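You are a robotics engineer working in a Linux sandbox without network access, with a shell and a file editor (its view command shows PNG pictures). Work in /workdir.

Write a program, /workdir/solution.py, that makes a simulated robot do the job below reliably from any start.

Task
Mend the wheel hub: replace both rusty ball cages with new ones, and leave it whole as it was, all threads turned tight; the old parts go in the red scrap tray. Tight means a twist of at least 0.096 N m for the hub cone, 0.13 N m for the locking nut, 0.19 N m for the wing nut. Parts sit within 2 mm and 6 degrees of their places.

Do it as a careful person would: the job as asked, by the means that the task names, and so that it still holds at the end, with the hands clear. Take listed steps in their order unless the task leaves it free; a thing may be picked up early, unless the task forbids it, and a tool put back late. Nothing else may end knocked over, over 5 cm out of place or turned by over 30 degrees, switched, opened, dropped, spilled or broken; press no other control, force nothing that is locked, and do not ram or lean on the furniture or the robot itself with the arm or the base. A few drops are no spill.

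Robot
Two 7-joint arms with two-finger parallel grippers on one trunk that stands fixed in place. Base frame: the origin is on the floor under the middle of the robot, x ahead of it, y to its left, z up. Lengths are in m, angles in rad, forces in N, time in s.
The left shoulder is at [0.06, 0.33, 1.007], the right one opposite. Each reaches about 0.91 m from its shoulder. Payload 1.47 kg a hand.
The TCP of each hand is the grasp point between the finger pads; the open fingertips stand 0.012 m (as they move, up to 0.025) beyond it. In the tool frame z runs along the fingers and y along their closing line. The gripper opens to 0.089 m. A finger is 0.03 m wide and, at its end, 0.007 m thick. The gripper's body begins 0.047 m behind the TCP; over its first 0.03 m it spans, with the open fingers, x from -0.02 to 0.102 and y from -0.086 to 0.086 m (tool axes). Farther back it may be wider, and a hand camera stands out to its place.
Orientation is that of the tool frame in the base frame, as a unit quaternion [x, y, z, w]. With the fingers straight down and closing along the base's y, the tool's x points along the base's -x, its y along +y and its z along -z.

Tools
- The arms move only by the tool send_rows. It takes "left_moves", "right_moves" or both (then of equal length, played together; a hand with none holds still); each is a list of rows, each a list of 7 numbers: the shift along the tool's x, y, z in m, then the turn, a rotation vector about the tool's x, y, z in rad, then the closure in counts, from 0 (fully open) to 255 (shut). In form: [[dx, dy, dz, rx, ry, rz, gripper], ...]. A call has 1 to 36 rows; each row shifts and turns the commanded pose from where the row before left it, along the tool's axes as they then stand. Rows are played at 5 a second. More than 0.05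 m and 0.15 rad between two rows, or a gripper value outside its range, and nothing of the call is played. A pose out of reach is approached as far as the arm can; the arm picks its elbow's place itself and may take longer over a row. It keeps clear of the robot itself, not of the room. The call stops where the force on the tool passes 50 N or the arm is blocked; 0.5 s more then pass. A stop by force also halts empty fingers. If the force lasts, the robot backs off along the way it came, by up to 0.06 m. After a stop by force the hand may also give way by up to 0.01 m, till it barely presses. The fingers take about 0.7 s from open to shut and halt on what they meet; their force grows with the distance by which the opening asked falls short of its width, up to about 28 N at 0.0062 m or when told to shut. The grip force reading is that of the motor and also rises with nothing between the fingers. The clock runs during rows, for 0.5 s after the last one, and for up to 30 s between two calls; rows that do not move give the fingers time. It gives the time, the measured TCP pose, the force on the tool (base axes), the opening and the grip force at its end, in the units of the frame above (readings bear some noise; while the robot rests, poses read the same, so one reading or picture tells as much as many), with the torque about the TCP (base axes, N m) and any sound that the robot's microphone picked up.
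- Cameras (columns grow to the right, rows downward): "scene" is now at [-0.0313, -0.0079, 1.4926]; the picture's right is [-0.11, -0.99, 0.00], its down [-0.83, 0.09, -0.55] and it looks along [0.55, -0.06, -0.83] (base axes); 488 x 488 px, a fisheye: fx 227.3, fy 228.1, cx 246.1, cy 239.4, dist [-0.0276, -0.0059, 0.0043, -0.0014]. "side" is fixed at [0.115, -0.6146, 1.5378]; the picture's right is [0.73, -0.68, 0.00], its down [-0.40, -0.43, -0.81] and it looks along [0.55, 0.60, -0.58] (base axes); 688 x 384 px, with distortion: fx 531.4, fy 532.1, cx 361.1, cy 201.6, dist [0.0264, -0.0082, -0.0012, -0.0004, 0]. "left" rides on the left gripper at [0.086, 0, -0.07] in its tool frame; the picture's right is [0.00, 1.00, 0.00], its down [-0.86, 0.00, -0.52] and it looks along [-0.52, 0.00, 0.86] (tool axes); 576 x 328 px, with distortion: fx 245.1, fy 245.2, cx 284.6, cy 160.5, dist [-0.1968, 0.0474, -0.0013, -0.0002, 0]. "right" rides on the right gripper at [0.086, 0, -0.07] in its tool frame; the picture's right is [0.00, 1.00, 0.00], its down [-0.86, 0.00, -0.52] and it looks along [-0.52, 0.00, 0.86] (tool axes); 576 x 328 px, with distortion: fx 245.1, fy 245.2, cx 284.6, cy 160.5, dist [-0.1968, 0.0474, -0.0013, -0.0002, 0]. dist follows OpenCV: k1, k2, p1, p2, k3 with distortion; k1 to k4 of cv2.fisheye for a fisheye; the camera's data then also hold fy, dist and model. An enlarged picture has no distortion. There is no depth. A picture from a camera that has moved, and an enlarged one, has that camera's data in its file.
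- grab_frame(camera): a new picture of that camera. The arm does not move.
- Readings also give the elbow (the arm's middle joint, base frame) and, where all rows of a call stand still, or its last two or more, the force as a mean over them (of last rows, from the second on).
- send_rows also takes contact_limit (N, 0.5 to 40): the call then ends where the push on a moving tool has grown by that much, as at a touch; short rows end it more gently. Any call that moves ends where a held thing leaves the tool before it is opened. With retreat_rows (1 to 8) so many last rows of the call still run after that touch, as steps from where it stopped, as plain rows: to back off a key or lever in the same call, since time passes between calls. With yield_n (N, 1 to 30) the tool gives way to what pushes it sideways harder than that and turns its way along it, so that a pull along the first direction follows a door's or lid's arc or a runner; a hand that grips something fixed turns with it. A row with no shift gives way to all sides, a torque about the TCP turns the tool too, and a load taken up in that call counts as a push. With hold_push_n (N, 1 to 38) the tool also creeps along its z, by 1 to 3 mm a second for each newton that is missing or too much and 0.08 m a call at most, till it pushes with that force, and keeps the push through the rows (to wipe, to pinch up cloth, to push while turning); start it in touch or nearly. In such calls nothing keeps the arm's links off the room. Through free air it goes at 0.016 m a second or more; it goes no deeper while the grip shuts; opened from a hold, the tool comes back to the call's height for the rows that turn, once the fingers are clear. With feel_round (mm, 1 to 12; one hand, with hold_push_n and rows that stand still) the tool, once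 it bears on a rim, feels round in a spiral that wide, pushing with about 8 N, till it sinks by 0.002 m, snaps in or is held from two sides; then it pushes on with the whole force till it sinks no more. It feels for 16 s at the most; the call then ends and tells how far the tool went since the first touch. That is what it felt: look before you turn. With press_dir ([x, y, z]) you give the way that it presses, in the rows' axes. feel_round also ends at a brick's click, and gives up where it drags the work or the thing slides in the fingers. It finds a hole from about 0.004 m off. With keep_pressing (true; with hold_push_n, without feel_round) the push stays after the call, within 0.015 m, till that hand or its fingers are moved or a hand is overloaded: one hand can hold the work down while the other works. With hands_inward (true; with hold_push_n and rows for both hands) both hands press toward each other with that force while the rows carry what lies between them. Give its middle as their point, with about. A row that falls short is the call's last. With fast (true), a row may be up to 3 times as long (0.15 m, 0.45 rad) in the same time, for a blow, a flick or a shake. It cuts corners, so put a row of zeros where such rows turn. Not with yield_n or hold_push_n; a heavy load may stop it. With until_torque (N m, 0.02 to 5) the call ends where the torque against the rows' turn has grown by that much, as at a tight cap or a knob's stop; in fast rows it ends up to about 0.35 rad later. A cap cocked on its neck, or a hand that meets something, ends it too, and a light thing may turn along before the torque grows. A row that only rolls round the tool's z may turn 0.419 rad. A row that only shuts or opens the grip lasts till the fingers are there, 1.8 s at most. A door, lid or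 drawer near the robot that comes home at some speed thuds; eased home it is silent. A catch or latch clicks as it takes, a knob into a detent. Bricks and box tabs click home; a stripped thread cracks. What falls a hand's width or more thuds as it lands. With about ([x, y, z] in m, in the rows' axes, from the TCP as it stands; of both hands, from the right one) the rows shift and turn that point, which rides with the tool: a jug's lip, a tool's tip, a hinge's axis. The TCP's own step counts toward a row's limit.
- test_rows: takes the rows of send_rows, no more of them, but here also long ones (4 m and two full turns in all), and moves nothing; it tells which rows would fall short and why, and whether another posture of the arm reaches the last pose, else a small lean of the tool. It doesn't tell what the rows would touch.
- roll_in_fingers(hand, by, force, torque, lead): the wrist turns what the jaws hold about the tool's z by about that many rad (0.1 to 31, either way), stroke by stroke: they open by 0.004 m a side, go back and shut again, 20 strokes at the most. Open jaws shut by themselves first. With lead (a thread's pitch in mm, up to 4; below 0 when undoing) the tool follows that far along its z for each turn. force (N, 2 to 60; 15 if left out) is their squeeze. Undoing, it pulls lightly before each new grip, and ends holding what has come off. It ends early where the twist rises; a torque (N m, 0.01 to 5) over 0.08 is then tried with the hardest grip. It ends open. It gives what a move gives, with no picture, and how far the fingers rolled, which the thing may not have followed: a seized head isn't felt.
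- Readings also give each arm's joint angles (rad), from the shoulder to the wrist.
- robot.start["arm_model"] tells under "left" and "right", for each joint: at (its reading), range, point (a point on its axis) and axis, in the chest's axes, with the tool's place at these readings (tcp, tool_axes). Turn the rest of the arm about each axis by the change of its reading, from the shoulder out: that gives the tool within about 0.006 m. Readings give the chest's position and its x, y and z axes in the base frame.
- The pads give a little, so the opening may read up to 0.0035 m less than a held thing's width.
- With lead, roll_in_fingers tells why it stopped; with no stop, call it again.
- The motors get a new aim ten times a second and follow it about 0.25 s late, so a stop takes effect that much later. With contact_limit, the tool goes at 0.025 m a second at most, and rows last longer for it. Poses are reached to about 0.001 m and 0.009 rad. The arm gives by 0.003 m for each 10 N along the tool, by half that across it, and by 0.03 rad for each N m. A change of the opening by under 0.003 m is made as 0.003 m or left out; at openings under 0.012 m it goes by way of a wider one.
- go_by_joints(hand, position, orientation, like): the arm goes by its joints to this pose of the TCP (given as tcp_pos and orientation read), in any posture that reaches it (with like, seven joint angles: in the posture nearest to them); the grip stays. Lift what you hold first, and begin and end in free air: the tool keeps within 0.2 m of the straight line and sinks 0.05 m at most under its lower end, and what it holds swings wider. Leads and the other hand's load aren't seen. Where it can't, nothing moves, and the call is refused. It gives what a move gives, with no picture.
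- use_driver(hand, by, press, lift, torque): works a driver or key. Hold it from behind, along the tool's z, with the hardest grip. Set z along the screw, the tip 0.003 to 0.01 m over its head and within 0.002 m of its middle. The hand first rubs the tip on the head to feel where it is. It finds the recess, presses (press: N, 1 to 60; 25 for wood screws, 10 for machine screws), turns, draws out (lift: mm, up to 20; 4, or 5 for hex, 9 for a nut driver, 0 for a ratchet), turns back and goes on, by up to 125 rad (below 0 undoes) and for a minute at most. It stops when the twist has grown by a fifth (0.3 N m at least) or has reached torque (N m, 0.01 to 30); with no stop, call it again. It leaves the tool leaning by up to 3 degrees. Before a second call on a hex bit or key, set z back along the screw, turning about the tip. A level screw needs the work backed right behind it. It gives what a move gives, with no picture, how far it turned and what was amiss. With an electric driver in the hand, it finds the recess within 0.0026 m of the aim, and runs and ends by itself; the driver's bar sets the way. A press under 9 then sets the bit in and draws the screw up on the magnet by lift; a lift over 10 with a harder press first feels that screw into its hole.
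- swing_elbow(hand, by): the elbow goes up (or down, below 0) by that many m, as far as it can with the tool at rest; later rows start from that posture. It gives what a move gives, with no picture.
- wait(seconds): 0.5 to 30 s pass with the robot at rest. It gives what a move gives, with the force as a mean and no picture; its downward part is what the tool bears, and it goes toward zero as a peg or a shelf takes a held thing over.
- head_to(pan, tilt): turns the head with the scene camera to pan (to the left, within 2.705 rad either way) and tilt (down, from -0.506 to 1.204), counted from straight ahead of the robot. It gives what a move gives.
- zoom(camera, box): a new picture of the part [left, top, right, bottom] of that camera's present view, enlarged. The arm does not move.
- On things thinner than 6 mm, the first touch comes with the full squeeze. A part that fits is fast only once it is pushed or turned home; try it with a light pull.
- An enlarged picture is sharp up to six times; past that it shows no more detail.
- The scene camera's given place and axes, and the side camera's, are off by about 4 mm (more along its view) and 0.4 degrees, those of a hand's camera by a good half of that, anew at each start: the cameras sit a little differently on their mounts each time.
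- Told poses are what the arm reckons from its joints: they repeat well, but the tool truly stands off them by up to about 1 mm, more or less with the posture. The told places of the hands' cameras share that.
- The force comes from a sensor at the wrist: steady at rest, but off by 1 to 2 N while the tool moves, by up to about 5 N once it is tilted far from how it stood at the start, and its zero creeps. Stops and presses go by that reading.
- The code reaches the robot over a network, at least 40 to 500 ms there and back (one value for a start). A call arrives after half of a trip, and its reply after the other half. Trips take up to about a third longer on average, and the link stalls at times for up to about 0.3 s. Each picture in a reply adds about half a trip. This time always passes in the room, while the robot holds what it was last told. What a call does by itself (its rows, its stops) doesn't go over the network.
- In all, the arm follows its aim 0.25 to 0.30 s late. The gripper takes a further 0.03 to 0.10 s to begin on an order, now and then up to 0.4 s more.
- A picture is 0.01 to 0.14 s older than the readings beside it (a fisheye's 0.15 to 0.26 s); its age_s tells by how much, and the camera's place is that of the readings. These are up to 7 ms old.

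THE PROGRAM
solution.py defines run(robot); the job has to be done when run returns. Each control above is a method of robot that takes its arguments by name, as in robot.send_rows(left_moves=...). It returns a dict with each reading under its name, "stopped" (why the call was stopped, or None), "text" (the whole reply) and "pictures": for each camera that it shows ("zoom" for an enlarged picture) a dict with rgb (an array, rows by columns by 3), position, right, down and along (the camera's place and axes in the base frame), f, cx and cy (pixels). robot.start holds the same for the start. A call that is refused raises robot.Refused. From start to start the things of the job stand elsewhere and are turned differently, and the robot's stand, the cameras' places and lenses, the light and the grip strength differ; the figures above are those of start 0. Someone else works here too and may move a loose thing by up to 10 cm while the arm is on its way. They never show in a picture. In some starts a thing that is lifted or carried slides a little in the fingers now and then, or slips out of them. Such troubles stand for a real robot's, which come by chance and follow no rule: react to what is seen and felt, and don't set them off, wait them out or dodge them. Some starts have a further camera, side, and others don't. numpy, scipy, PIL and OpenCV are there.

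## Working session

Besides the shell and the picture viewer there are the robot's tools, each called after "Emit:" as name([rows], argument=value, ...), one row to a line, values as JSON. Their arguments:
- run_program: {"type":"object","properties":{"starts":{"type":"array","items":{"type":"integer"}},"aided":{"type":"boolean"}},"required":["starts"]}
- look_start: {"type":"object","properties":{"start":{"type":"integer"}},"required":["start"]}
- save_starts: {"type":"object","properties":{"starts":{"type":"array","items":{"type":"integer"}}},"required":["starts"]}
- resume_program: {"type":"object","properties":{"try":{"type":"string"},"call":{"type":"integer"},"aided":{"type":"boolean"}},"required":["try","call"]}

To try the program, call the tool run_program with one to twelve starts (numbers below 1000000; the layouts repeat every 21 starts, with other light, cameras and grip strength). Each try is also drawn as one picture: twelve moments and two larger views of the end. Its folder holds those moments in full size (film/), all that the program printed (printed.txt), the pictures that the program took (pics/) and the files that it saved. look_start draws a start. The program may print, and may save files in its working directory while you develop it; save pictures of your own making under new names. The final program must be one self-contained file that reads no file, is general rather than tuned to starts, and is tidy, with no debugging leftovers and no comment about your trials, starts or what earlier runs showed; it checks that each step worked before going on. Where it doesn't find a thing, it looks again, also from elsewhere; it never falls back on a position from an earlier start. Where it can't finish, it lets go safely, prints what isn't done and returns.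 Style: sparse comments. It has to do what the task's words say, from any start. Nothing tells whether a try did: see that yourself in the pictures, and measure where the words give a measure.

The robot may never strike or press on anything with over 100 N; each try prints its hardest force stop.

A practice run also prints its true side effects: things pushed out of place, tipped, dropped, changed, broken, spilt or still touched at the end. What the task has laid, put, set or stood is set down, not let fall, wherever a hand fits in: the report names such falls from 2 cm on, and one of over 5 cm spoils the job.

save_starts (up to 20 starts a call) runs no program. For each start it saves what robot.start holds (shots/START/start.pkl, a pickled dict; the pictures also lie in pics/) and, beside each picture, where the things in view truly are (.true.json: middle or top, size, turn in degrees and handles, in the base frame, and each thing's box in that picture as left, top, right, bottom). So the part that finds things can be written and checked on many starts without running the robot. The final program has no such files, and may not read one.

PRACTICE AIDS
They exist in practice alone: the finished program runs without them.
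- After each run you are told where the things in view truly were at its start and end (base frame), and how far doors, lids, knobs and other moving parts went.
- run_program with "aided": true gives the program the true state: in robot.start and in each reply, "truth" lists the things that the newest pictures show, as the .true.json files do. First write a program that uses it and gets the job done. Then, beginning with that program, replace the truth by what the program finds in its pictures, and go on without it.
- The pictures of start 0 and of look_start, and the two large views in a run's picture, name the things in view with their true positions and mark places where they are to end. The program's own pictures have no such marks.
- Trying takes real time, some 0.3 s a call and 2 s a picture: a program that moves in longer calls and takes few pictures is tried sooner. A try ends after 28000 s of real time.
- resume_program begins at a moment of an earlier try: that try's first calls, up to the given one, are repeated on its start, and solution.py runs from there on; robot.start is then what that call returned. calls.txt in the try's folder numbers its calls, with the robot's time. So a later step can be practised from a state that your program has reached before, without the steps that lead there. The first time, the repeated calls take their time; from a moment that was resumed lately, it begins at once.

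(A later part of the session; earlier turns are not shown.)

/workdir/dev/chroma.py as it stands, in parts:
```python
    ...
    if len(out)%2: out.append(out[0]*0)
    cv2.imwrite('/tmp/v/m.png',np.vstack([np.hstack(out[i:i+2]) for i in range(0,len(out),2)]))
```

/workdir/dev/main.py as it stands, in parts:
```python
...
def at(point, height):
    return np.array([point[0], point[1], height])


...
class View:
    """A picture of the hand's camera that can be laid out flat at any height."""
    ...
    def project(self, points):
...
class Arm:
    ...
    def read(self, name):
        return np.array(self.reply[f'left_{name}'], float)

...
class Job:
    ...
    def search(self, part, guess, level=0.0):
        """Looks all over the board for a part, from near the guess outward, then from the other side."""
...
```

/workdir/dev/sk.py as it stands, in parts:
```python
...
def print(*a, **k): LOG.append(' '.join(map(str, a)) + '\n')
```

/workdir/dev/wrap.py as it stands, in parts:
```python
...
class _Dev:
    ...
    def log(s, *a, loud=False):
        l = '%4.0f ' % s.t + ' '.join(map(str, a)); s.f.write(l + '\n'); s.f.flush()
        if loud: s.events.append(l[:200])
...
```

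Emit:
run_program(starts=[43,2,3,5,6,8,10,12], aided=true)

```text
start 43: the program ran to its end; ended at 477 s after 226 calls; force stops 0; side effects: hb old1 was dropped, not set down; hb old0 was dropped, not set down; picture: runs/030_start43/film.png
truly, at the start (base frame, m): new ball cage middle [0.545, 0.1, 0.774], turned -90.0 degrees; hub shell middle [0.65, 0.25, 0.85], turned -90.0 degrees; new ball cage middle [0.545, 0.04, 0.774], turned -90.0 degrees; dust shield middle [0.65, 0.25, 0.898], turned -90.0 degrees; locking nut middle [0.65, 0.25, 0.909], turned -90.0 degrees; wing nut middle [0.65, 0.25, 0.925], turned -90.0 degrees; red scrap tray top [0.642, 0.066, 0.763], turned 98.0 degrees; hub board middle [0.61, 0.25, 0.767], turned -90.0 degrees; axle jig middle [0.65, 0.25, 0.848], turned -90.0 degrees; red scrap tray middle [0.642, 0.066, 0.771], turned 98.0 degrees
truly, at the end (base frame, m): new ball cage middle [0.65, 0.25, 0.814], turned -90.0 degrees; hub shell middle [0.637, 0.359, 0.785], turned 52.0 degrees; new ball cage middle [0.627, 0.207, 0.778], turned -69.0 degrees; dust shield middle [0.501, 0.19, 0.765], turned 18.0 degrees; hub cone middle [0.613, 0.452, 0.766], turned 67.0 degrees; locking nut middle [0.601, 0.251, 0.783], turned 132.0 degrees; wing nut middle [0.535, 0.311, 0.77], turned 40.0 degrees; rusty ball cage middle [0.644, 0.088, 0.769], turned -102.0 degrees; rusty ball cage middle [0.651, 0.065, 0.766], turned -100.0 degrees; red scrap tray top [0.642, 0.066, 0.763], turned 98.0 degrees; hub board middle [0.61, 0.25, 0.767], turned -90.0 degrees; axle jig middle [0.65, 0.25, 0.848], turned -90.0 degrees; spare pedal middle [0.53, -0.456, 0.761], turned -4.0 degrees; spare pedal platform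 middle [0.526, -0.511, 0.761], turned to 0.0 degrees (shut 0.0, open 360.0)
truly, parts that move: spare pedal platform turns from 0 (shut) to 360 (open) degrees: 0 at the start, 0 to 0 on the way, 0 at the end; pliers handle turns from -6 (shut) to 32 (open) degrees: -0 at the start, -0 to -0 on the way, -0 at the end; fourth length of chain turns from -100 (shut) to 100 (open) degrees: 0 at the start, 0 to 0 on the way, 0 at the end
The hub is mended.
 156      . 9  [-114.7 60.9 203.8] yaw 0.31 w21.6 F [-0.4, 0.2, 0.2] Tz 0.01 q [ 0.1  0.  -0.1  2.   0.   1.2 -0.1] ez 1.30  heard: thud
 240      . 4  [-114.6 0.3 204.2] yaw 0.38 w20.4 F [-0.4, 0.5, -0.1] Tz -0.01 q [ 1.3  0.1 -1.2  1.9  0.1  1.2  2.8] ez 1.30  heard: thud
 264      . 5  [-115.7 -59.2 176.8] yaw 0.36 w37.5 F [-0.6, 0.2, -0.1] Tz 0.0 q [ 0.8  0.1 -0.5  1.9  0.1  1.1 -2.5] ez 1.29  heard: thud
 323      . 23  [-34.3 200.2 145.9] yaw 0.71 w20.4 F [-0.9, -0.3, 0.2] Tz 0.0 q [ 0.2  0.4 -0.6  1.7  0.2  1.1 -2.8] ez 1.26  heard: thud
 355      . 11  [-6.1 -186.5 64.2] yaw 2.71 w29.1 F [-0.6, -0.1, 0.1] Tz 0.04 q [ 0.2  0.5  0.3  2.2  0.3 -0.5 -0.3] ez 1.23  heard: thud
 389      . 8  [-30.5 249.1 204.8] yaw 0.84 w55.2 F [-0.5, -0.6, -0.2] Tz 0.0 q [ 0.2 -0.  -0.4  2.1 -0.7  0.6 -2.1] ez 1.30  heard: thud
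 422      . 8  [-5.0 -186.3 147.9] yaw -0.13 w29.1 F [0.0, 0.0, 0.2] Tz -0.01 q [ 0.5  0.4 -0.   1.8 -0.2  0.6 -2.7] ez 1.26  heard: thud
 445      . 8  [0.9 0.1 205.4] yaw 0.36 w29.1 F [0.0, 0.2, -0.4] Tz -0.03 q [ 0.7  0.1 -0.6  2.1 -0.8  0.4 -1.9] ez 1.29  heard: thud
turns [] calls 199 pics 14 dy -5.4 0.5 q7 -2.80 2.82 time 477 real 655

start 2: the program ran to its end; ended at 366 s after 161 calls; force stops 0; side effects: hb old1 was dropped, not set down; picture: runs/030_start2/film.png
truly, at the start (base frame, m): new ball cage middle [0.545, -0.1, 0.774], turned -90.0 degrees; hub shell middle [0.65, 0.05, 0.85], turned -90.0 degrees; new ball cage middle [0.545, -0.16, 0.774], turned -90.0 degrees; dust shield middle [0.65, 0.05, 0.898], turned -90.0 degrees; locking nut middle [0.65, 0.05, 0.909], turned -90.0 degrees; wing nut middle [0.65, 0.05, 0.925], turned -90.0 degrees; red scrap tray top [0.665, -0.18, 0.763], turned -90.0 degrees
truly, at the end (base frame, m): new ball cage middle [0.545, -0.1, 0.774], turned -90.0 degrees; hub shell middle [0.65, 0.05, 0.85], turned -90.0 degrees; new ball cage middle [0.545, -0.16, 0.774], turned -90.0 degrees; dust shield middle [0.534, -0.011, 0.765], turned -98.0 degrees; hub cone middle [0.616, 0.248, 0.766], turned 147.0 degrees; locking nut middle [0.522, 0.037, 0.763], turned 147.0 degrees; wing nut middle [0.575, 0.157, 0.77], turned -103.0 degrees; rusty ball cage middle [0.612, -0.069, 0.762], turned 177.0 degrees; red scrap tray top [0.665, -0.18, 0.763], turned -90.0 degrees; hub board middle [0.61, 0.05, 0.767], turned -90.0 degrees; axle jig middle [0.65, 0.05, 0.848], turned -90.0 degrees
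truly, parts that move: pliers handle turns from -6 (shut) to 32 (open) degrees: -0 at the start, -0 to -0 on the way, -0 at the end
Stopped: the arm was stopped: stopped in row 3 (left hand): the held thing left the tool; the commanded pose is now the measured one. Not done: take off the upper rusty cage, take off the hub shell, take off the lower rusty cage, fit the new lower cage, fit the hub shell, fit the new upper cage, fit the hub cone, fit the dust shield, fit the locking nut, fit the wing nut.
 156      . 7  [-115.1 59.3 205.5] yaw 0.07 w21.5 F [-0.3, 0.3, -0.2] Tz 0.0 q [ 0.6  0.2 -0.2  1.8  0.   1.2  0.6] ez 1.29  heard: thud
 249      . 23  [-115.0 -0.2 89.5] yaw 0.07 w20.3 F [-0.1, 0.1, -0.5] Tz 0.01 q [ 0.9  0.4 -0.4  1.8  0.2  1.  -2.7] ez 1.26  heard: thud
 275      . 9  [-114.1 -60.1 59.7] yaw 0.08 w37.7 F [0.0, -0.2, -0.3] Tz 0.0 q [ 0.9  0.5 -0.4  1.7  0.2  0.9 -2.6] ez 1.23  heard: thud
 332      . 18  [-34.9 199.9 205.4] yaw 0.36 w20.3 F [-0.6, 0.4, -0.6] Tz 0.0 q [ 0.7  0.4 -0.7  1.6  0.2  1.3 -2. ] ez 1.27  heard: thud
 361      . 12  [3.8 -82.5 205.1] yaw 2.44 w0.0 F [-1.0, -0.4, -0.6] Tz 0.08 q [ 0.4  0.4  0.2  2.1  0.2 -0.4 -0.2] ez 1.26 stopped in row 3 (left hand): the held thing left the tool; the comman heard
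turns [] calls 149 pics 12 dy -3.2 0.4 q7 -2.77 2.59 time 366 real 568

start 3: the program ran to its end; ended at 549 s after 224 calls; force stops 0; side effects: hb old1 was dropped, not set down; hb old0 was dropped, not set down; picture: runs/030_start3/film.png
truly, at the start (base frame, m): new ball cage middle [0.545, 0.05, 0.774], turned -90.0 degrees; hub shell middle [0.65, 0.2, 0.85], turned -90.0 degrees; new ball cage middle [0.545, -0.01, 0.774], turned -90.0 degrees; dust shield middle [0.65, 0.2, 0.898], turned -90.0 degrees; locking nut middle [0.65, 0.2, 0.909], turned -90.0 degrees; wing nut middle [0.65, 0.2, 0.925], turned -90.0 degrees; red scrap tray top [0.646, 0.003, 0.763], turned -65.0 degrees
truly, at the end (base frame, m): new ball cage middle [0.625, 0.164, 0.778], turned -86.0 degrees; hub shell middle [0.614, 0.557, 0.785], turned 140.0 degrees; new ball cage middle [0.585, 0.068, 0.762], turned -84.0 degrees; dust shield middle [0.533, 0.135, 0.765], turned -86.0 degrees; hub cone middle [0.613, 0.398, 0.766], turned 74.0 degrees; locking nut middle [0.53, 0.195, 0.767], turned 157.0 degrees; wing nut middle [0.515, 0.291, 0.767], turned 47.0 degrees; rusty ball cage middle [0.649, 0.011, 0.766], turned -109.0 degrees; rusty ball cage middle [0.651, -0.036, 0.766], turned -115.0 degrees; red scrap tray top [0.646, 0.003, 0.763], turned -65.0 degrees; hub board middle [0.61, 0.2, 0.767], turned -90.0 degrees; axle jig middle [0.65, 0.2, 0.848], turned -90.0 degrees; spare pedal middle [0.53, -0.505, 0.761], turned -4.0 degrees; spare pedal platform middle [0.526, -0.561, 0.761], turned to 0.0 degrees (shut 0.0, open 360.0)
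truly, parts that move: spare pedal platform turns from 0 (shut) to 360 (open) degrees: 0 at the start, 0 to 0 on the way, 0 at the end; pliers handle turns from -6 (shut) to 32 (open) degrees: -0 at the start, -0 to -0 on the way, -0 at the end; derailleur cage turns from 0 (shut) to 70 (open) degrees: -0 at the start, -0 to -0 on the way, -0 at the end
The hub is mended.
 180      . 10  [-114.5 59.3 204.7] yaw 0.25 w21.6 F [0.1, -0.8, 0.2] Tz 0.01 q [ 0.3  0.  -0.2  2.   0.   1.2 -0.5] ez 1.30  heard: thud
 282      . 22  [-114.3 -0.2 117.9] yaw 0.28 w20.4 F [-0.1, -0.2, 0.0] Tz 0.01 q [ 1.1  0.2 -0.8  2.   0.2  1.  -2.7] ez 1.28  heard: thud
 372      . 22  [-34.1 199.7 176.0] yaw 0.62 w20.4 F [0.1, 0.0, -0.3] Tz -0.01 q [ 0.5  0.4 -0.8  1.6  0.3  1.2 -2.9] ez 1.26  heard: thud
 403      . 9  [0.9 -199.9 120.3] yaw 2.63 w29.2 F [-0.4, 0.7, -0.2] Tz -0.02 q [ 1.   0.5 -0.4  1.8  1.9  0.  -1.6] ez 1.24  heard: thud
 445      . 10  [-34.4 280.9 176.9] yaw 0.76 w54.4 F [0.0, 0.6, -0.5] Tz -0.02 q [ 0.8 -0.  -1.   2.2 -0.8  0.5 -1.9] ez 1.30  heard: thud
 481      . 8  [0.3 -200.3 148.7] yaw -0.21 w29.2 F [0.0, 0.9, 0.0] Tz -0.04 q [ 0.9  0.5 -0.5  1.6  0.2  0.7 -2.9] ez 1.24  heard: thud
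 537      . 7  [0.8 -0.6 204.6] yaw 0.28 w28.3 F [-0.1, 0.5, 0.2] Tz -0.01 q [ 0.8  0.6 -0.8  1.3  0.4  1.4 -2.9] ez 1.23  heard: thud
turns [] calls 197 pics 15 dy -2.3 2.6 q7 -2.90 2.51 time 549 real 758

start 5: the program ran to its end; ended at 530 s after 268 calls; force stops 0; side effects: hb cage1 on the floor; hb old1 was dropped, not set down; hb old0 was dropped, not set down; picture: runs/030_start5/film.png
truly, at the start (base frame, m): new ball cage middle [0.495, -0.05, 0.774], turned -90.0 degrees; hub shell middle [0.6, 0.1, 0.85], turned -90.0 degrees; new ball cage middle [0.495, -0.11, 0.774], turned -90.0 degrees; dust shield middle [0.6, 0.1, 0.898], turned -90.0 degrees; wing nut middle [0.6, 0.1, 0.925], turned -90.0 degrees; red scrap tray top [0.615, -0.13, 0.763], turned -90.0 degrees; red scrap tray middle [0.615, -0.13, 0.771], turned -90.0 degrees
truly, at the end (base frame, m): new ball cage middle [0.495, -0.05, 0.774], turned -90.0 degrees; hub shell middle [0.618, 0.346, 0.785], turned -59.0 degrees; new ball cage middle [-0.564, -1.273, 0.013], turned -133.0 degrees; dust shield middle [0.492, 0.042, 0.765], turned -105.0 degrees; hub cone middle [0.557, 0.299, 0.766], turned -156.0 degrees; locking nut middle [0.524, -0.058, 0.763], turned -165.0 degrees; wing nut middle [0.49, 0.153, 0.77], turned 179.0 degrees; rusty ball cage middle [0.604, -0.031, 0.762], turned -111.0 degrees; rusty ball cage middle [0.591, -0.17, 0.766], turned -141.0 degrees; red scrap tray top [0.615, -0.13, 0.763], turned -90.0 degrees; hub board middle [0.56, 0.1, 0.767], turned -90.0 degrees; axle jig middle [0.6, 0.1, 0.848], turned -90.0 degrees; spare pedal middle [0.479, -0.606, 0.761], turned -4.0 degrees
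truly, parts that move: pliers handle turns from -6 (shut) to 32 (open) degrees: -0 at the start, -0 to -0 on the way, -0 at the end; derailleur cage turns from 0 (shut) to 70 (open) degrees: -0 at the start, -0 to -0 on the way, -0 at the end; fourth length of chain turns from -100 (shut) to 100 (open) degrees: 0 at the start, 0 to 0 on the way, 0 at the end; fifth length of chain turns from -100 (shut) to 100 (open) degrees: -0 at the start, -0 to -0 on the way, -0 at the end; third length of chain turns from -100 (shut) to 100 (open) degrees: -0 at the start, -0 to -0 on the way, -0 at the end
Stopped: the new upper cage gives no hold. Not done: fit the new upper cage, fit the hub cone, fit the dust shield, fit the locking nut, fit the wing nut.
 148      . 18  [-114.7 58.9 147.0] yaw 0.12 w21.6 F [-0.4, 0.1, 0.3] Tz 0.01 q [ 0.5  0.  -0.1  2.1 -0.   1.  -2.6] ez 1.30  heard: thud
 232      . 19  [-114.3 -0.3 204.4] yaw 0.10 w20.4 F [-0.3, 0.0, 0.1] Tz 0.01 q [ 1.2  0.  -0.7  1.9  0.   1.2 -2.6] ez 1.30  heard: thud
 256      . 6  [-114.1 -60.2 146.4] yaw 0.10 w37.6 F [-0.3, 0.0, 0.1] Tz 0.01 q [ 1.2  0.2 -0.6  1.9  0.1  1.  -2.5] ez 1.28  heard: thud
 309      . 15  [-34.9 199.9 204.3] yaw 0.44 w20.4 F [-0.5, 0.5, 0.1] Tz 0.01 q [ 1.2  0.3 -1.2  1.8  0.3  1.2 -0.9] ez 1.29  heard: thud
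 340      . 9  [14.6 -231.0 148.9] yaw 2.45 w29.2 F [-0.3, -0.1, 0.3] Tz 0.05 q [ 1.5  0.8 -1.   1.7  1.7  0.4 -1.2] ez 1.19  heard: thud
 372      . 9  [-32.6 279.7 206.3] yaw 0.60 w54.4 F [0.0, 0.1, 0.2] Tz 0.01 q [ 2.1  0.5 -2.1  2.4  0.2  0.4 -2.7] ez 1.27  heard: thud
 382 ** MOVED hub cone [-34.0 197.5 8.2] [-41.0 195.5 8.2] -155.0 0 hand [0.7 1.2 203.3]
 404      . 6  [12.3 -198.1 204.4] yaw -0.39 w28.8 F [0.0, -0.5, 0.0] Tz 0.03 q [ 1.2  0.6 -0.7  1.5  0.3  0.8 -2.9] ez 1.23  heard: thud
 426      . 8  [-0.7 0.4 204.8] yaw 0.10 w28.4 F [0.1, 0.1, -0.2] Tz 0.0 q [ 1.9  0.4 -1.5  2.2 -0.1  0.3 -2.4] ez 1.28  heard: thud
 437 > search new upper cage
 478 < grip new upper cage False place [-39.0 197.4 0.0] undone 0.00 err None true [('[-105.0 -150.5 16.2]', -90.0, 0), ('[-1164.0 -1373.5 -744.8]', -133.0, 90)]
 487 < grip new upper cage False place [-39.3 197.0 0.0] undone 0.00 err None true [('[-105.0 -150.5 16.2]', -90.0, 0), ('[-1164.0 -1373.5 -744.8]', -133.0, 90)]
 497 < grip new upper cage False place [-39.6 197.7 0.0] undone 0.00 err None true [('[-105.0 -150.5 16.2]', -90.0, 0), ('[-1164.0 -1373.5 -744.8]', -133.0, 90)]
 506 < grip new upper cage False place [-39.9 198.4 0.0] undone 0.00 err None true [('[-105.0 -150.5 16.2]', -90.0, 0), ('[-1164.0 -1373.5 -744.8]', -133.0, 90)]
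turns [] calls 244 pics 30 dy -1.8 2.1 q7 -2.94 2.59 time 530 real 739

start 6: the program ran to its end; ended at 477 s after 229 calls; force stops 0; side effects: hb old0 was dropped, not set down; hb old1 was dropped, not set down; picture: runs/030_start6/film.png
truly, at the start (base frame, m): new ball cage middle [0.595, 0.0, 0.774], turned -90.0 degrees; hub shell middle [0.7, 0.15, 0.85], turned -90.0 degrees; new ball cage middle [0.595, -0.06, 0.774], turned -90.0 degrees; dust shield middle [0.7, 0.15, 0.898], turned -90.0 degrees; locking nut middle [0.7, 0.15, 0.909], turned -90.0 degrees; wing nut middle [0.7, 0.15, 0.925], turned -90.0 degrees; red scrap tray top [0.715, -0.08, 0.763], turned -90.0 degrees; hub board middle [0.66, 0.15, 0.767], turned -90.0 degrees
truly, at the end (base frame, m): new ball cage middle [0.67, 0.133, 0.778], turned -173.0 degrees; hub shell middle [0.762, 0.184, 0.792], turned -108.0 degrees; new ball cage middle [0.67, 0.09, 0.778], turned -98.0 degrees; dust shield middle [0.575, 0.074, 0.765], turned -104.0 degrees; hub cone middle [0.666, 0.35, 0.766], turned 155.0 degrees; locking nut middle [0.578, 0.128, 0.763], turned -97.0 degrees; wing nut middle [0.585, 0.208, 0.77], turned -139.0 degrees; rusty ball cage middle [0.72, -0.035, 0.766], turned -120.0 degrees; rusty ball cage middle [0.715, -0.079, 0.766], turned -107.0 degrees; red scrap tray top [0.715, -0.08, 0.763], turned -90.0 degrees; hub board middle [0.66, 0.15, 0.767], turned -90.0 degrees; axle jig middle [0.7, 0.15, 0.848], turned -90.0 degrees
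truly, parts that move: pliers handle turns from -6 (shut) to 32 (open) degrees: -0 at the start, -0 to -0 on the way, -0 at the end
The hub is mended.
 152      . 16  [-115.1 59.9 205.0] yaw 0.27 w21.5 F [0.0, 0.0, -0.2] Tz 0.0 q [ 0.2  0.2  0.   1.7 -0.   1.2 -2.6] ez 1.28  heard: thud
 238      . 7  [-115.3 0.2 204.6] yaw 0.22 w20.3 F [0.1, 0.6, 0.1] Tz -0.01 q [ 1.   0.4 -0.8  1.6  0.3  1.3  1.5] ez 1.27  heard: thud
 262      . 7  [-114.7 -60.6 117.7] yaw 0.22 w37.1 F [0.2, 0.0, -0.1] Tz 0.0 q [ 0.7  0.4 -0.3  1.7  0.2  1.1 -2.6] ez 1.25  heard: thud
 319      . 18  [-34.5 199.9 205.3] yaw 0.53 w20.3 F [0.1, 0.2, -0.2] Tz 0.0 q [ 0.3  0.5 -0.5  1.3  0.3  1.4 -2. ] ez 1.24  heard: thud
 351      . 12  [16.1 -231.5 63.2] yaw 2.58 w29.3 F [0.2, 0.3, -0.4] Tz -0.06 q [ 0.6  0.8  0.1  1.6  0.3 -0.2 -0.3] ez 1.16  heard: thud
 386      . 4  [-15.9 125.1 205.4] yaw 0.66 w54.2 F [0.2, 0.9, 0.0] Tz -0.06 q [ 0.4  0.1 -0.2  1.9 -0.7  0.6 -2.1] ez 1.29  heard: thud
 421      . 8  [17.0 -231.5 176.7] yaw -0.26 w29.3 F [0.1, 0.4, -0.1] Tz -0.04 q [ 0.5  0.9  0.1  0.8 -0.2  1.  -2.7] ez 1.14  heard: thud
 445      . 7  [0.3 -1.5 205.1] yaw 0.23 w29.3 F [0.0, 0.3, -0.1] Tz -0.04 q [ 0.7  0.3 -0.4  1.9 -0.6  0.4 -2.1] ez 1.27  heard: thud
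 467      . 7  [-0.9 0.8 205.2] yaw 0.23 w29.3 F [0.2, 0.4, -0.1] Tz -0.01 q [ 0.3  0.8 -0.1  0.9  0.1  1.5 -2.7] ez 1.18  heard: thud
turns [] calls 202 pics 14 dy -4.1 0.4 q7 -2.76 2.65 time 477 real 663

start 8: the program ran to its end; ended at 544 s after 229 calls; force stops 0; side effects: hb old1 was dropped, not set down; picture: runs/030_start8/film.png
truly, at the start (base frame, m): new ball cage middle [0.545, 0.05, 0.774], turned -90.0 degrees; hub shell middle [0.65, 0.2, 0.85], turned -90.0 degrees; new ball cage middle [0.545, -0.01, 0.774], turned -90.0 degrees; dust shield middle [0.65, 0.2, 0.898], turned -90.0 degrees; locking nut middle [0.65, 0.2, 0.909], turned -90.0 degrees; wing nut middle [0.65, 0.2, 0.925], turned -90.0 degrees; red scrap tray top [0.665, -0.03, 0.763], turned -90.0 degrees
truly, at the end (base frame, m): new ball cage middle [0.628, 0.164, 0.778], turned -87.0 degrees; hub shell middle [0.664, 0.539, 0.785], turned 99.0 degrees; new ball cage middle [0.544, -0.01, 0.787], turned 8.0 degrees; dust shield middle [0.531, 0.139, 0.765], turned -85.0 degrees; hub cone middle [0.614, 0.397, 0.766], turned 66.0 degrees; locking nut middle [0.535, 0.202, 0.763], turned 89.0 degrees; wing nut middle [0.523, 0.268, 0.77], turned 76.0 degrees; rusty ball cage middle [0.641, -0.078, 0.766], turned -91.0 degrees; rusty ball cage middle [0.66, 0.049, 0.762], turned -90.0 degrees; red scrap tray top [0.665, -0.03, 0.763], turned -90.0 degrees; hub board middle [0.61, 0.2, 0.767], turned -90.0 degrees; axle jig middle [0.65, 0.2, 0.848], turned -90.0 degrees; spare pedal middle [0.53, -0.505, 0.761], turned -4.0 degrees; spare pedal platform middle [0.526, -0.561, 0.761], turned to 0.0 degrees (shut 0.0, open 360.0)
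truly, parts that move: spare pedal platform turns from 0 (shut) to 360 (open) degrees: 0 at the start, 0 to 0 on the way, 0 at the end; pliers handle turns from -6 (shut) to 32 (open) degrees: -0 at the start, -0 to -0 on the way, -0 at the end; fourth length of chain turns from -100 (shut) to 100 (open) degrees: 0 at the start, 0 to 0 on the way, 0 at the end; fifth length of chain turns from -100 (shut) to 100 (open) degrees: -0 at the start, -0 to -0 on the way, -0 at the end; derailleur cage turns from 0 (shut) to 70 (open) degrees: -0 at the start, -0 to -0 on the way, -0 at the end; third length of chain turns from -100 (shut) to 100 (open) degrees: -0 at the start, -0 to -0 on the way, -0 at the end; second length of chain turns from -100 (shut) to 100 (open) degrees: -0 at the start, -0 to -0 on the way, -0 at the end
The hub is mended.
 176      . 7  [-114.9 60.3 204.8] yaw 0.25 w22.0 F [-0.3, 0.0, 0.3] Tz 0.01 q [ 0.4  0.  -0.2  2.   0.   1.2  0.7] ez 1.30  heard: thud
 270      . 8  [-115.3 -0.3 204.3] yaw 0.28 w20.3 F [-0.2, 0.4, -0.5] Tz 0.02 q [ 1.4  0.2 -1.3  1.9  0.2  1.2  1.2] ez 1.29  heard: thud
 299      . 8  [-114.7 -60.4 88.9] yaw 0.27 w37.1 F [-0.2, 0.4, -0.1] Tz 0.01 q [ 2.3 -1.  -1.6  1.9 -1.   1.3 -1.8] ez 1.16  heard: thud
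 362      . 24  [-35.0 200.3 117.6] yaw 0.63 w20.3 F [0.2, 0.6, 0.0] Tz 0.01 q [ 2.  -0.9 -1.8  1.7 -0.9  1.3 -2.1] ez 1.19  heard: thud
 392      . 7  [16.1 -233.2 205.9] yaw 2.60 w29.3 F [0.5, -0.2, 0.5] Tz 0.0 q [ 2.6 -0.9 -1.8  1.8 -1.7  0.6  1. ] ez 1.18  heard: thud
 404      . 8  [-61.2 -168.6 198.6] yaw 0.28 w64.7 F [0.3, 0.4, -0.5] Tz -0.01 q [ 3.1 -1.1 -1.6  0.9 -1.1  1.8 -2.2] ez 1.14  left hand out of reach, approached as far as the arm can: row 2 (row 2: j
 405      . 3  [-61.5 -167.9 201.5] yaw 0.04 w64.7 F [-0.3, 0.0, -0.1] Tz 0.0 q [ 3.1 -1.1 -1.6  0.9 -1.1  1.8 -2.2] ez 1.15  left hand out of reach, approached as far as the arm can: row 1 (row 1: jo
 410    by joints [0.5218, 0.069, 1.1129] [0.171, 0.223, 0.41, 1.363, -0.084, 1.573, -2.489] [0.1671, 0.29, 1.2821] None
 439      . 11  [-35.8 280.1 147.9] yaw 0.76 w54.5 F [0.7, -0.2, 0.2] Tz 0.05 q [-0.2  0.  -0.   2.2 -0.9  0.5 -1.9] ez 1.30  heard: thud
 505      . 3  [-60.4 -121.9 205.0] yaw 0.28 w29.3 F [0.4, -0.1, 0.0] Tz 0.01 q [ 0.5  0.1  0.1  2.  -0.9  0.7 -1.6] ez 1.29  heard: thud
 532      . 7  [1.3 0.3 205.0] yaw 0.28 w29.3 F [-0.2, 0.2, 0.0] Tz -0.01 q [ 0.2  0.5  0.   1.4 -0.   1.3 -2.6] ez 1.24  heard: thud
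turns [] calls 202 pics 14 dy -3.8 0.4 q7 -2.64 3.06 time 544 real 744

start 10: the program ran to its end; ended at 469 s after 222 calls; force stops 0; side effects: hb old1 was dropped, not set down; hb old0 was dropped, not set down; picture: runs/030_start10/film.png
truly, at the start (base frame, m): new ball cage middle [0.595, -0.05, 0.774], turned -90.0 degrees; hub shell middle [0.7, 0.1, 0.85], turned -90.0 degrees; new ball cage middle [0.595, -0.11, 0.774], turned -90.0 degrees; dust shield middle [0.7, 0.1, 0.898], turned -90.0 degrees; locking nut middle [0.7, 0.1, 0.909], turned -90.0 degrees; wing nut middle [0.7, 0.1, 0.925], turned -90.0 degrees; red scrap tray top [0.715, -0.13, 0.763], turned -90.0 degrees
truly, at the end (base frame, m): new ball cage middle [0.62, -0.017, 0.762], turned 49.0 degrees; hub shell middle [0.668, 0.381, 0.795], turned -70.0 degrees; new ball cage middle [0.664, -0.007, 0.762], turned 106.0 degrees; dust shield middle [0.585, 0.039, 0.765], turned -96.0 degrees; hub cone middle [0.666, 0.3, 0.766], turned 47.0 degrees; locking nut middle [0.586, 0.084, 0.767], turned 7.0 degrees; wing nut middle [0.587, 0.162, 0.77], turned -117.0 degrees; rusty ball cage middle [0.735, -0.124, 0.766], turned -108.0 degrees; rusty ball cage middle [0.702, -0.13, 0.766], turned -111.0 degrees; red scrap tray top [0.715, -0.13, 0.763], turned -90.0 degrees; hub board middle [0.66, 0.1, 0.767], turned -90.0 degrees; axle jig middle [0.7, 0.1, 0.848], turned -90.0 degrees
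truly, parts that move: pliers handle turns from -6 (shut) to 32 (open) degrees: -0 at the start, -0 to -0 on the way, -0 at the end; fourth length of chain turns from -100 (shut) to 100 (open) degrees: 0 at the start, 0 to 0 on the way, 0 at the end; fifth length of chain turns from -100 (shut) to 100 (open) degrees: -0 at the start, -0 to -0 on the way, -0 at the end; third length of chain turns from -100 (shut) to 100 (open) degrees: -0 at the start, -0 to -0 on the way, -0 at the end; derailleur cage turns from 0 (shut) to 70 (open) degrees: -0 at the start, -0 to -0 on the way, -0 at the end; second length of chain turns from -100 (shut) to 100 (open) degrees: -0 at the start, -0 to -0 on the way, -0 at the end
The hub is mended.
 149      . 15  [-115.0 60.1 205.8] yaw 0.19 w21.6 F [-0.5, -0.1, 0.0] Tz -0.01 q [ 0.1  0.3  0.2  1.6 -0.1  1.2 -2.6] ez 1.28  heard: thud
 238      . 9  [-113.7 -0.3 204.6] yaw 0.14 w20.4 F [-0.2, 0.0, 0.3] Tz 0.0 q [ 0.8  0.4 -0.5  1.5  0.2  1.3  0.8] ez 1.26  heard: thud
 262      . 9  [-114.5 -59.9 60.4] yaw 0.15 w37.7 F [-0.2, 0.6, -0.2] Tz -0.01 q [ 0.6  0.6 -0.1  1.6  0.1  1.  -2.5] ez 1.23  heard: thud
 318      . 23  [-33.7 200.8 147.4] yaw 0.45 w20.4 F [-0.5, 0.0, 0.5] Tz 0.0 q [ 0.2  0.5 -0.2  1.5  0.1  1.2 -2.7] ez 1.24  heard: thud
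 350      . 11  [10.5 -230.4 93.1] yaw 2.53 w29.3 F [-0.4, -0.2, 0.3] Tz 0.04 q [ 0.8  0.9 -0.2  1.4  0.9  0.  -0.8] ez 1.16  heard: thud
 384      . 14  [-34.4 281.2 60.1] yaw 0.58 w55.2 F [-0.4, 0.0, 0.7] Tz -0.03 q [ 0.8  0.4 -0.9  2.2 -0.5  0.1 -2.1] ez 1.26  heard: thud
 415      . 12  [10.7 -229.7 63.8] yaw -0.31 w29.3 F [-0.3, 0.0, -0.5] Tz -0.01 q [ 0.8  1.1 -0.3  0.8  0.2  0.9 -2.9] ez 1.08  heard: thud
 438      . 7  [-0.3 -0.3 205.2] yaw 0.16 w29.3 F [-0.6, -0.4, 0.3] Tz 0.02 q [ 1.2  0.5 -0.9  1.8 -0.1  0.4 -2.4] ez 1.25  heard: thud
 460      . 4  [-35.2 -49.6 205.4] yaw 0.16 w28.3 F [-0.8, 0.3, -0.1] Tz -0.01 q [ 0.6  0.8 -0.5  0.8  0.3  1.5 -2.7] ez 1.17  heard: thud
turns [] calls 195 pics 14 dy -3.4 0.8 q7 -2.87 2.73 time 469 real 661

start 12: the program ran to its end; ended at 474 s after 229 calls; force stops 0; side effects: hb old0 was dropped, not set down; picture: runs/030_start12/film.png
truly, at the start (base frame, m): new ball cage middle [0.595, 0.0, 0.774], turned -90.0 degrees; hub shell middle [0.7, 0.15, 0.85], turned -90.0 degrees; new ball cage middle [0.595, -0.06, 0.774], turned -90.0 degrees; dust shield middle [0.7, 0.15, 0.898], turned -90.0 degrees; locking nut middle [0.7, 0.15, 0.909], turned -90.0 degrees; wing nut middle [0.7, 0.15, 0.925], turned -90.0 degrees; red scrap tray top [0.715, -0.08, 0.763], turned -90.0 degrees; hub board middle [0.66, 0.15, 0.767], turned -90.0 degrees; axle jig middle [0.7, 0.15, 0.848], turned -90.0 degrees
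truly, at the end (base frame, m): new ball cage middle [0.627, 0.096, 0.762], turned 122.0 degrees; hub shell middle [0.716, 0.463, 0.785], turned -58.0 degrees; new ball cage middle [0.625, -0.05, 0.762], turned -95.0 degrees; dust shield middle [0.585, 0.088, 0.765], turned -96.0 degrees; hub cone middle [0.664, 0.351, 0.766], turned 120.0 degrees; locking nut middle [0.577, 0.158, 0.767], turned 161.0 degrees; wing nut middle [0.585, 0.209, 0.77], turned -147.0 degrees; rusty ball cage middle [0.7, 0.15, 0.814], turned -132.0 degrees; rusty ball cage middle [0.786, 0.512, 0.762], turned -50.0 degrees; red scrap tray top [0.715, -0.08, 0.763], turned -90.0 degrees; hub board middle [0.66, 0.15, 0.767], turned -90.0 degrees; axle jig middle [0.7, 0.15, 0.848], turned -90.0 degrees
truly, parts that move: pliers handle turns from -6 (shut) to 32 (open) degrees: -0 at the start, -0 to -0 on the way, -0 at the end; third length of chain turns from -100 (shut) to 100 (open) degrees: -0 at the start, -0 to -0 on the way, -0 at the end; derailleur cage turns from 0 (shut) to 70 (open) degrees: -0 at the start, -0 to -0 on the way, -0 at the end; second length of chain turns from -100 (shut) to 100 (open) degrees: -0 at the start, -0 to -0 on the way, -0 at the end; fourth length of chain turns from -100 (shut) to 100 (open) degrees: 0 at the start, 0 to 0 on the way, 0 at the end
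The hub is mended.
 150      . 16  [-114.6 59.6 205.2] yaw 0.27 w21.6 F [0.2, 0.3, -0.1] Tz 0.01 q [ 0.3  0.2 -0.1  1.7  0.   1.2 -2.7] ez 1.28  heard: thud
 240      . 15  [-114.1 0.2 204.7] yaw 0.22 w20.5 F [0.1, 0.3, 0.0] Tz 0.0 q [ 0.7  0.3 -0.5  1.6  0.1  1.3 -1.5] ez 1.27  heard: thud
 265      . 9  [-113.1 -60.3 59.5] yaw 0.22 w37.1 F [0.2, 0.0, 0.2] Tz 0.0 q [ 0.7  0.5 -0.3  1.7  0.2  0.9 -2.6] ez 1.24  heard: thud
 320      . 20  [-35.6 201.3 205.8] yaw 0.53 w20.5 F [0.1, -0.2, 0.2] Tz 0.01 q [ 0.3  0.5 -0.4  1.3  0.2  1.3 -2.8] ez 1.24  heard: thud
 349      . 3  [6.7 -96.7 205.8] yaw 2.58 w29.2 F [-0.8, 0.0, 1.3] Tz 0.08 q [ 0.3  0.4  0.2  2.   0.3 -0.4 -0.3] ez 1.26  heard: thud
 385      . 14  [-36.2 280.0 60.3] yaw 0.66 w54.4 F [-0.4, -0.1, 0.6] Tz 0.01 q [ 0.3  0.3 -0.5  2.1 -0.9  0.2 -1.7] ez 1.27  heard: thud
 418      . 3  [6.0 -99.0 204.6] yaw -0.26 w29.2 F [-0.7, -0.1, 0.6] Tz 0.04 q [ 0.5  0.4 -0.1  1.6 -0.4  0.6 -2.4] ez 1.25  heard: thud
 442      . 3  [-61.5 -121.1 205.0] yaw 0.22 w29.2 F [-0.8, -0.4, 1.0] Tz 0.06 q [ 1.   0.3 -0.4  1.8 -0.6  0.6 -1.9] ez 1.27  heard: thud
 464      . 7  [-0.9 0.4 204.7] yaw 0.22 w29.2 F [0.0, -0.1, 0.5] Tz 0.02 q [ 0.4  0.8 -0.2  0.9  0.1  1.5 -2.7] ez 1.18  heard: thud
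turns [] calls 202 pics 15 dy -1.1 0.4 q7 -2.76 2.63 time 474 real 671
```

```bash
cd /workdir && grep -h DROP runs/030_*/log.txt | sed 's/^ *[0-9]* DROP //' | sort | sed -E 's/\.[0-9]//g' ; grep -h "STEP 1 " runs/030_*/log.txt | cut -c40-; grep -h "MOVED axle" runs/030_*/log.txt
```

```text
dust shield from [-113 -59 60] to [-114 -60 6] tilt 0
dust shield from [-114 -59 60] to [-115 -61 7] tilt 0
dust shield from [-114 -60 60] to [-116 -65 6] tilt 0
dust shield from [-114 -60 118] to [-116 -60 6] tilt 0
dust shield from [-114 -60 205] to [-108 -58 7] tilt 0
dust shield from [-115 -59 147] to [-119 -60 6] tilt 0
dust shield from [-115 -59 176] to [-125 -75 6] tilt 0
dust shield from [-86 -44 205] to [-149 -59 6] tilt 0
hub cone from [-34 200 205] to [-34 199 8] tilt 0
hub cone from [-34 199 205] to [-32 197 7] tilt 0
hub cone from [-34 199 205] to [-34 198 7] tilt 0
hub cone from [-34 199 205] to [-34 197 8] tilt 0
hub cone from [-35 200 176] to [-36 197 7] tilt 0
hub cone from [-35 200 205] to [-34 200 7] tilt 0
hub cone from [-35 200 205] to [-37 202 7] tilt 0
hub cone from [-35 200 205] to [-35 202 7] tilt 0
hub shell from [-23 187 205] to [-13 109 25] tilt 90
hub shell from [-27 217 205] to [18 245 27] tilt 90
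hub shell from [-30 248 205] to [-35 356 26] tilt 90
hub shell from [-34 280 60] to [-32 280 37] tilt 0
hub shell from [-35 280 205] to [13 339 26] tilt 90
hub shell from [-36 280 89] to [16 314 26] tilt 90
hub shell from [-7 62 205] to [61 34 33] tilt 105
locking nut from [-114 0 205] to [-114 -16 9] tilt 90
locking nut from [-114 0 205] to [-122 9 8] tilt 90
locking nut from [-114 -0 176] to [-119 -5 8] tilt 90
locking nut from [-114 -0 147] to [-128 -13 4] tilt 0
locking nut from [-114 -0 205] to [-76 -158 5] tilt 180
locking nut from [-115 0 205] to [-115 2 4] tilt 0
locking nut from [-115 0 205] to [-122 -21 4] tilt 180
locking nut from [-57 0 205] to [-49 1 24] tilt 90
lower rusty cage from [-0 -199 205] to [0 -189 7] tilt 0
lower rusty cage from [-6 -186 205] to [0 -184 7] tilt 0
lower rusty cage from [11 -229 92] to [34 -224 8] tilt 0
lower rusty cage from [14 -198 205] to [19 -184 7] tilt 0
lower rusty cage from [15 -232 64] to [-9 -277 7] tilt 0
lower rusty cage from [2 -32 205] to [0 1 55] tilt 0
lower rusty cage from [7 -131 205] to [4 -131 4] tilt 0
new lower cage from [-15 -30 205] to [-23 -42 19] tilt 0
new lower cage from [-29 -60 205] to [-36 -107 4] tilt 180
new lower cage from [-30 -59 205] to [-30 -59 19] tilt 0
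new lower cage from [-61 -119 205] to [-64 -132 3] tilt 0
new lower cage from [-90 -179 205] to [-106 -209 28] tilt 90
new lower cage from [-91 -180 205] to [-74 -198 3] tilt 180
new lower cage from [0 0 205] to [-1114 -1318 -744] tilt 90
new upper cage from [-17 -24 205] to [-24 -36 19] tilt 0
new upper cage from [-17 -25 205] to [-22 -35 19] tilt 0
new upper cage from [-17 -25 205] to [-30 -16 19] tilt 0
new upper cage from [-70 -99 205] to [-80 -117 4] tilt 180
new upper cage from [0 0 205] to [-0 0 55] tilt 0
new upper cage from [0 0 205] to [-72 -52 3] tilt 180
upper rusty cage from [-0 -199 176] to [1 -236 7] tilt 0
upper rusty cage from [-6 -186 92] to [0 -181 7] tilt 0
upper rusty cage from [10 -166 205] to [9 -150 3] tilt 0
upper rusty cage from [11 -229 148] to [1 -230 8] tilt 0
upper rusty cage from [13 -230 205] to [-9 -270 8] tilt 0
upper rusty cage from [16 -231 92] to [14 -228 7] tilt 0
upper rusty cage from [2 -32 205] to [0 1 127] tilt 0
wing nut from [-114 60 205] to [-113 61 12] tilt 0
wing nut from [-114 59 205] to [-134 90 8] tilt 126
wing nut from [-114 59 205] to [-75 107 11] tilt 0
wing nut from [-114 60 205] to [-114 60 11] tilt 0
wing nut from [-114 59 205] to [-110 52 12] tilt 0
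wing nut from [-115 60 205] to [-115 58 11] tilt 0
wing nut from [-115 60 205] to [-127 68 11] tilt 0
wing nut from [-115 60 205] to [-115 61 11] tilt 0
l 21 axle [701.6 101. ] 0.7579005001780634
l 21 axle [700.3 149.6] 0.7583002001445043
l 21 axle [651.   49.3] 0.7586006494453736
l 21 axle [650.  199.6] 0.7586006496349051
l 21 axle [650.4 249.6] 0.7586002498348592
l 21 axle [600.2 100.2] 0.7578004499842506
l 21 axle [700.1 149.7] 0.7583
l 21 axle [650.1 199.9] 0.7587001000298088
```

```bash
cd /workdir && ls runs/030_start3/pics | tr '\n' ' ' | cut -c1-900; echo; grep -n "DROP\|picture" runs/030_start3/log.txt | tail -22 | cut -c1-100; grep -n grab runs/030_start3/calls.txt | tr '\n' ';'
```

```text
000_left.json 000_left.png 000_right.json 000_right.png 000_scene.json 000_scene.png 000_side.json 000_side.png 005_left.json 005_left.png 009_left.json 009_left.png 017_left.json 017_left.png 019_zoom.json 019_zoom.png 022_zoom.json 022_zoom.png 024_zoom.json 024_zoom.png 027_zoom.json 027_zoom.png 030_left.json 030_left.png 032_zoom.json 032_zoom.png 035_zoom.json 035_zoom.png 037_zoom.json 037_zoom.png 040_zoom.json 040_zoom.png 042_zoom.json 042_zoom.png 108_left.json 108_left.png 109_scene.json 109_scene.png 151_left.json 151_left.png 152_scene.json 152_scene.png 164_left.json 164_left.png 165_scene.json 165_scene.png 190_left.json 190_left.png 191_scene.json 191_scene.png 203_left.json 203_left.png 204_scene.json 204_scene.png 219_left.json 219_left.png 220_scene.json 220_scene.png 233_left.json 233_left.png 234_scene.json 234_scene.png 236_zoom.json 236_zoom.png 248_left.json 248_

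14:  28    picture 2 left
16:  30    picture 3 zoom
19:  34    picture 4 zoom
22:  36    picture 5 zoom
25:  39    picture 6 zoom
31:  45    picture 7 left
36:  48    picture 8 zoom
40:  52    picture 9 zoom
43:  54    picture 10 zoom
49:  58    picture 11 zoom
53:  62    picture 12 zoom
139: 188 DROP wing nut from [-114.6 59.4 205.0] to [-134.6 90.8 8.4] tilt 126
197: 288 DROP locking nut from [-114.6 -0.6 176.0] to [-119.6 -5.2 8.4] tilt 90
215: 316 DROP dust shield from [-114.6 -60.6 60.0] to [-116.6 -65.2 6.4] tilt 0
252: 378 DROP hub cone from [-34.6 199.4 205.0] to [-32.6 197.8 7.4] tilt 0
268: 413 DROP upper rusty cage from [-0.4 -199.6 176.8] to [1.4 -236.2 7.4] tilt 0
289: 453 DROP hub shell from [-30.7 248.4 205.0] to [-35.6 356.8 26.4] tilt 90
308: 488 DROP lower rusty cage from [-0.4 -199.6 205.0] to [0.4 -189.2 7.4] tilt 0
313: 493    picture 13 zoom
331: 518 DROP new lower cage from [-61.0 -119.8 205.0] to [-64.6 -132.2 3.4] tilt 0
337: 522    picture 14 zoom
355: 544 DROP new upper cage from [-17.7 -24.9 205.0] to [-24.6 -36.2 19.4] tilt 0
4:4 8.4 s grab_frame;7:7 13.9 s grab_frame;13:13 28.1 s grab_frame;23:23 45.6 s grab_frame;83:83 188.8 s grab_frame;84:84 189.7 s grab_frame;119:119 288.7 s grab_frame;120:120 289.4 s grab_frame;131:131 316.7 s grab_frame;132:132 317.4 s grab_frame;154:154 379.0 s grab_frame;155:155 379.6 s grab_frame;166:166 413.9 s grab_frame;167:167 414.6 s grab_frame;181:181 453.7 s grab_frame;182:182 454.4 s grab_frame;194:194 488.8 s grab_frame;195:195 489.5 s grab_frame;208:208 518.2 s grab_frame;209:209 518.9 s grab_frame;222:222 544.7 s grab_frame;223:223 545.4 s grab_frame;
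```

```bash
cd /workdir && python - <<'EOF'
import glob,json,cv2,numpy as np,sys,re
sys.path.insert(0,'dev')
from main import *
def load(f):
    j=json.load(open(f[:-4]+'.json')); j['rgb']=cv2.imread(f)[:,:,::-1].copy(); return j
j=load('runs/030_start3/pics/219_left.png'); print({k:v for k,v in j.items() if k!='rgb'})
ims=[]
for d in sorted(glob.glob('runs/030_*')):
    L=open(d+'/log.txt').read(); ax=np.array(list(map(float,re.search(r'STEP 1 .*\[(.*)\]',L).group(1).split())))/1000
    drops=re.findall(r'DROP (.*) from .* to \[(.*)\] tilt (\d+)',L)
    sc=sorted(glob.glob(d+'/pics/*_scene.png'))[1:]
    for (n,p,t),f in zip(drops,sc):
        if n in('hub shell','locking nut') and t!='0' or n=='wing nut' and t!='0':
            f=d+'/pics/%03d_left.png'%(int(f.split('/')[-1][:3])-1); j=load(f); v=View(j)
            c=at(ax,0.7586)+np.array(list(map(float,p.split())))/1000; u=v.project(c); h=60 if 'shell' in n else 25
            im=cv2.getRectSubPix(j['rgb'][:,:,::-1].copy(),(2*h,2*h),tuple(map(float,u))); im=cv2.resize(im,(240,240),interpolation=cv2.INTER_CUBIC); cv2.putText(im,d[13:]+' '+t,(3,14),0,0.5,(0,255,255)); ims.append(im); print(f,n,c.round(4))
while len(ims)%5: ims.append(ims[0]*0)
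cv2.imwrite('/tmp/v/m.png',np.vstack([np.hstack(ims[i:i+5]) for i in range(0,len(ims),5)]))
EOF
```

```text
{'position': [0.5329, 0.3724, 1.0566], 'right': [-0.651, 0.7591, 0.0019], 'down': [0.6497, 0.5559, 0.5186], 'along': [0.3926, 0.3388, -0.855], 'f': 245.1, 'cx': 284.6, 'cy': 160.5, 'fy': 245.2, 'dist': [-0.1968, 0.0474, -0.0013, -0.0002, 0], 'model': 'radial', 'age_s': 0.108}
runs/030_start10/pics/148_left.png locking nut [0.587  0.0845 0.7677]
runs/030_start12/pics/149_left.png locking nut [0.5778 0.1589 0.7673]
runs/030_start12/pics/220_left.png hub shell [0.7168 0.4639 0.7853]
runs/030_start3/pics/108_left.png wing nut [0.5154 0.2904 0.767 ]
runs/030_start3/pics/151_left.png locking nut [0.5304 0.1944 0.767 ]
runs/030_start3/pics/219_left.png hub shell [0.6144 0.5564 0.785 ]
runs/030_start43/pics/146_left.png locking nut [0.6011 0.2515 0.783 ]
runs/030_start43/pics/218_left.png hub shell [0.6371 0.3595 0.784 ]
runs/030_start5/pics/144_left.png locking nut [ 0.5242 -0.0583  0.7638]
runs/030_start5/pics/214_left.png hub shell [0.6182 0.3457 0.7858]
runs/030_start6/pics/148_left.png locking nut [0.578  0.1281 0.7633]
runs/030_start6/pics/220_left.png hub shell [0.762  0.1841 0.7923]
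runs/030_start8/pics/223_left.png hub shell [0.664  0.5392 0.7849]
```

View /tmp/v/m.png

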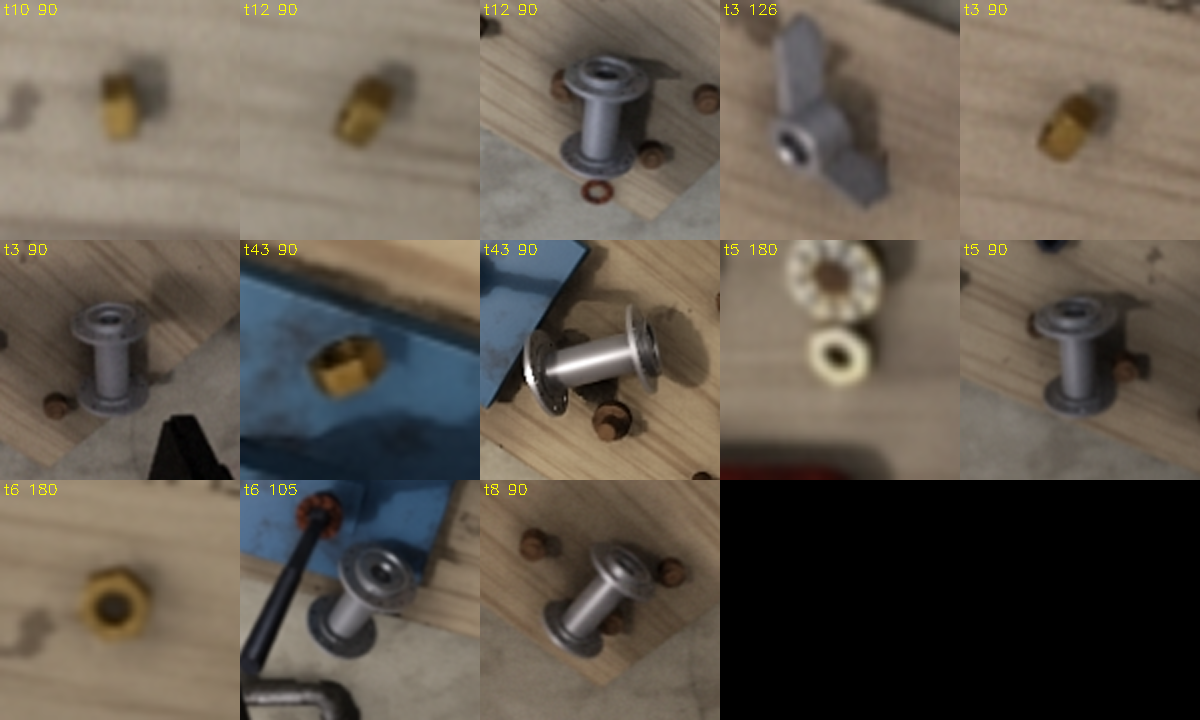

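```bash
cd /workdir && cp dev/main.py solution.py && cp dev/main.py dev/main_031.py && python -c "import solution" && wc -l solution.py
```

```text
1030 solution.py
```

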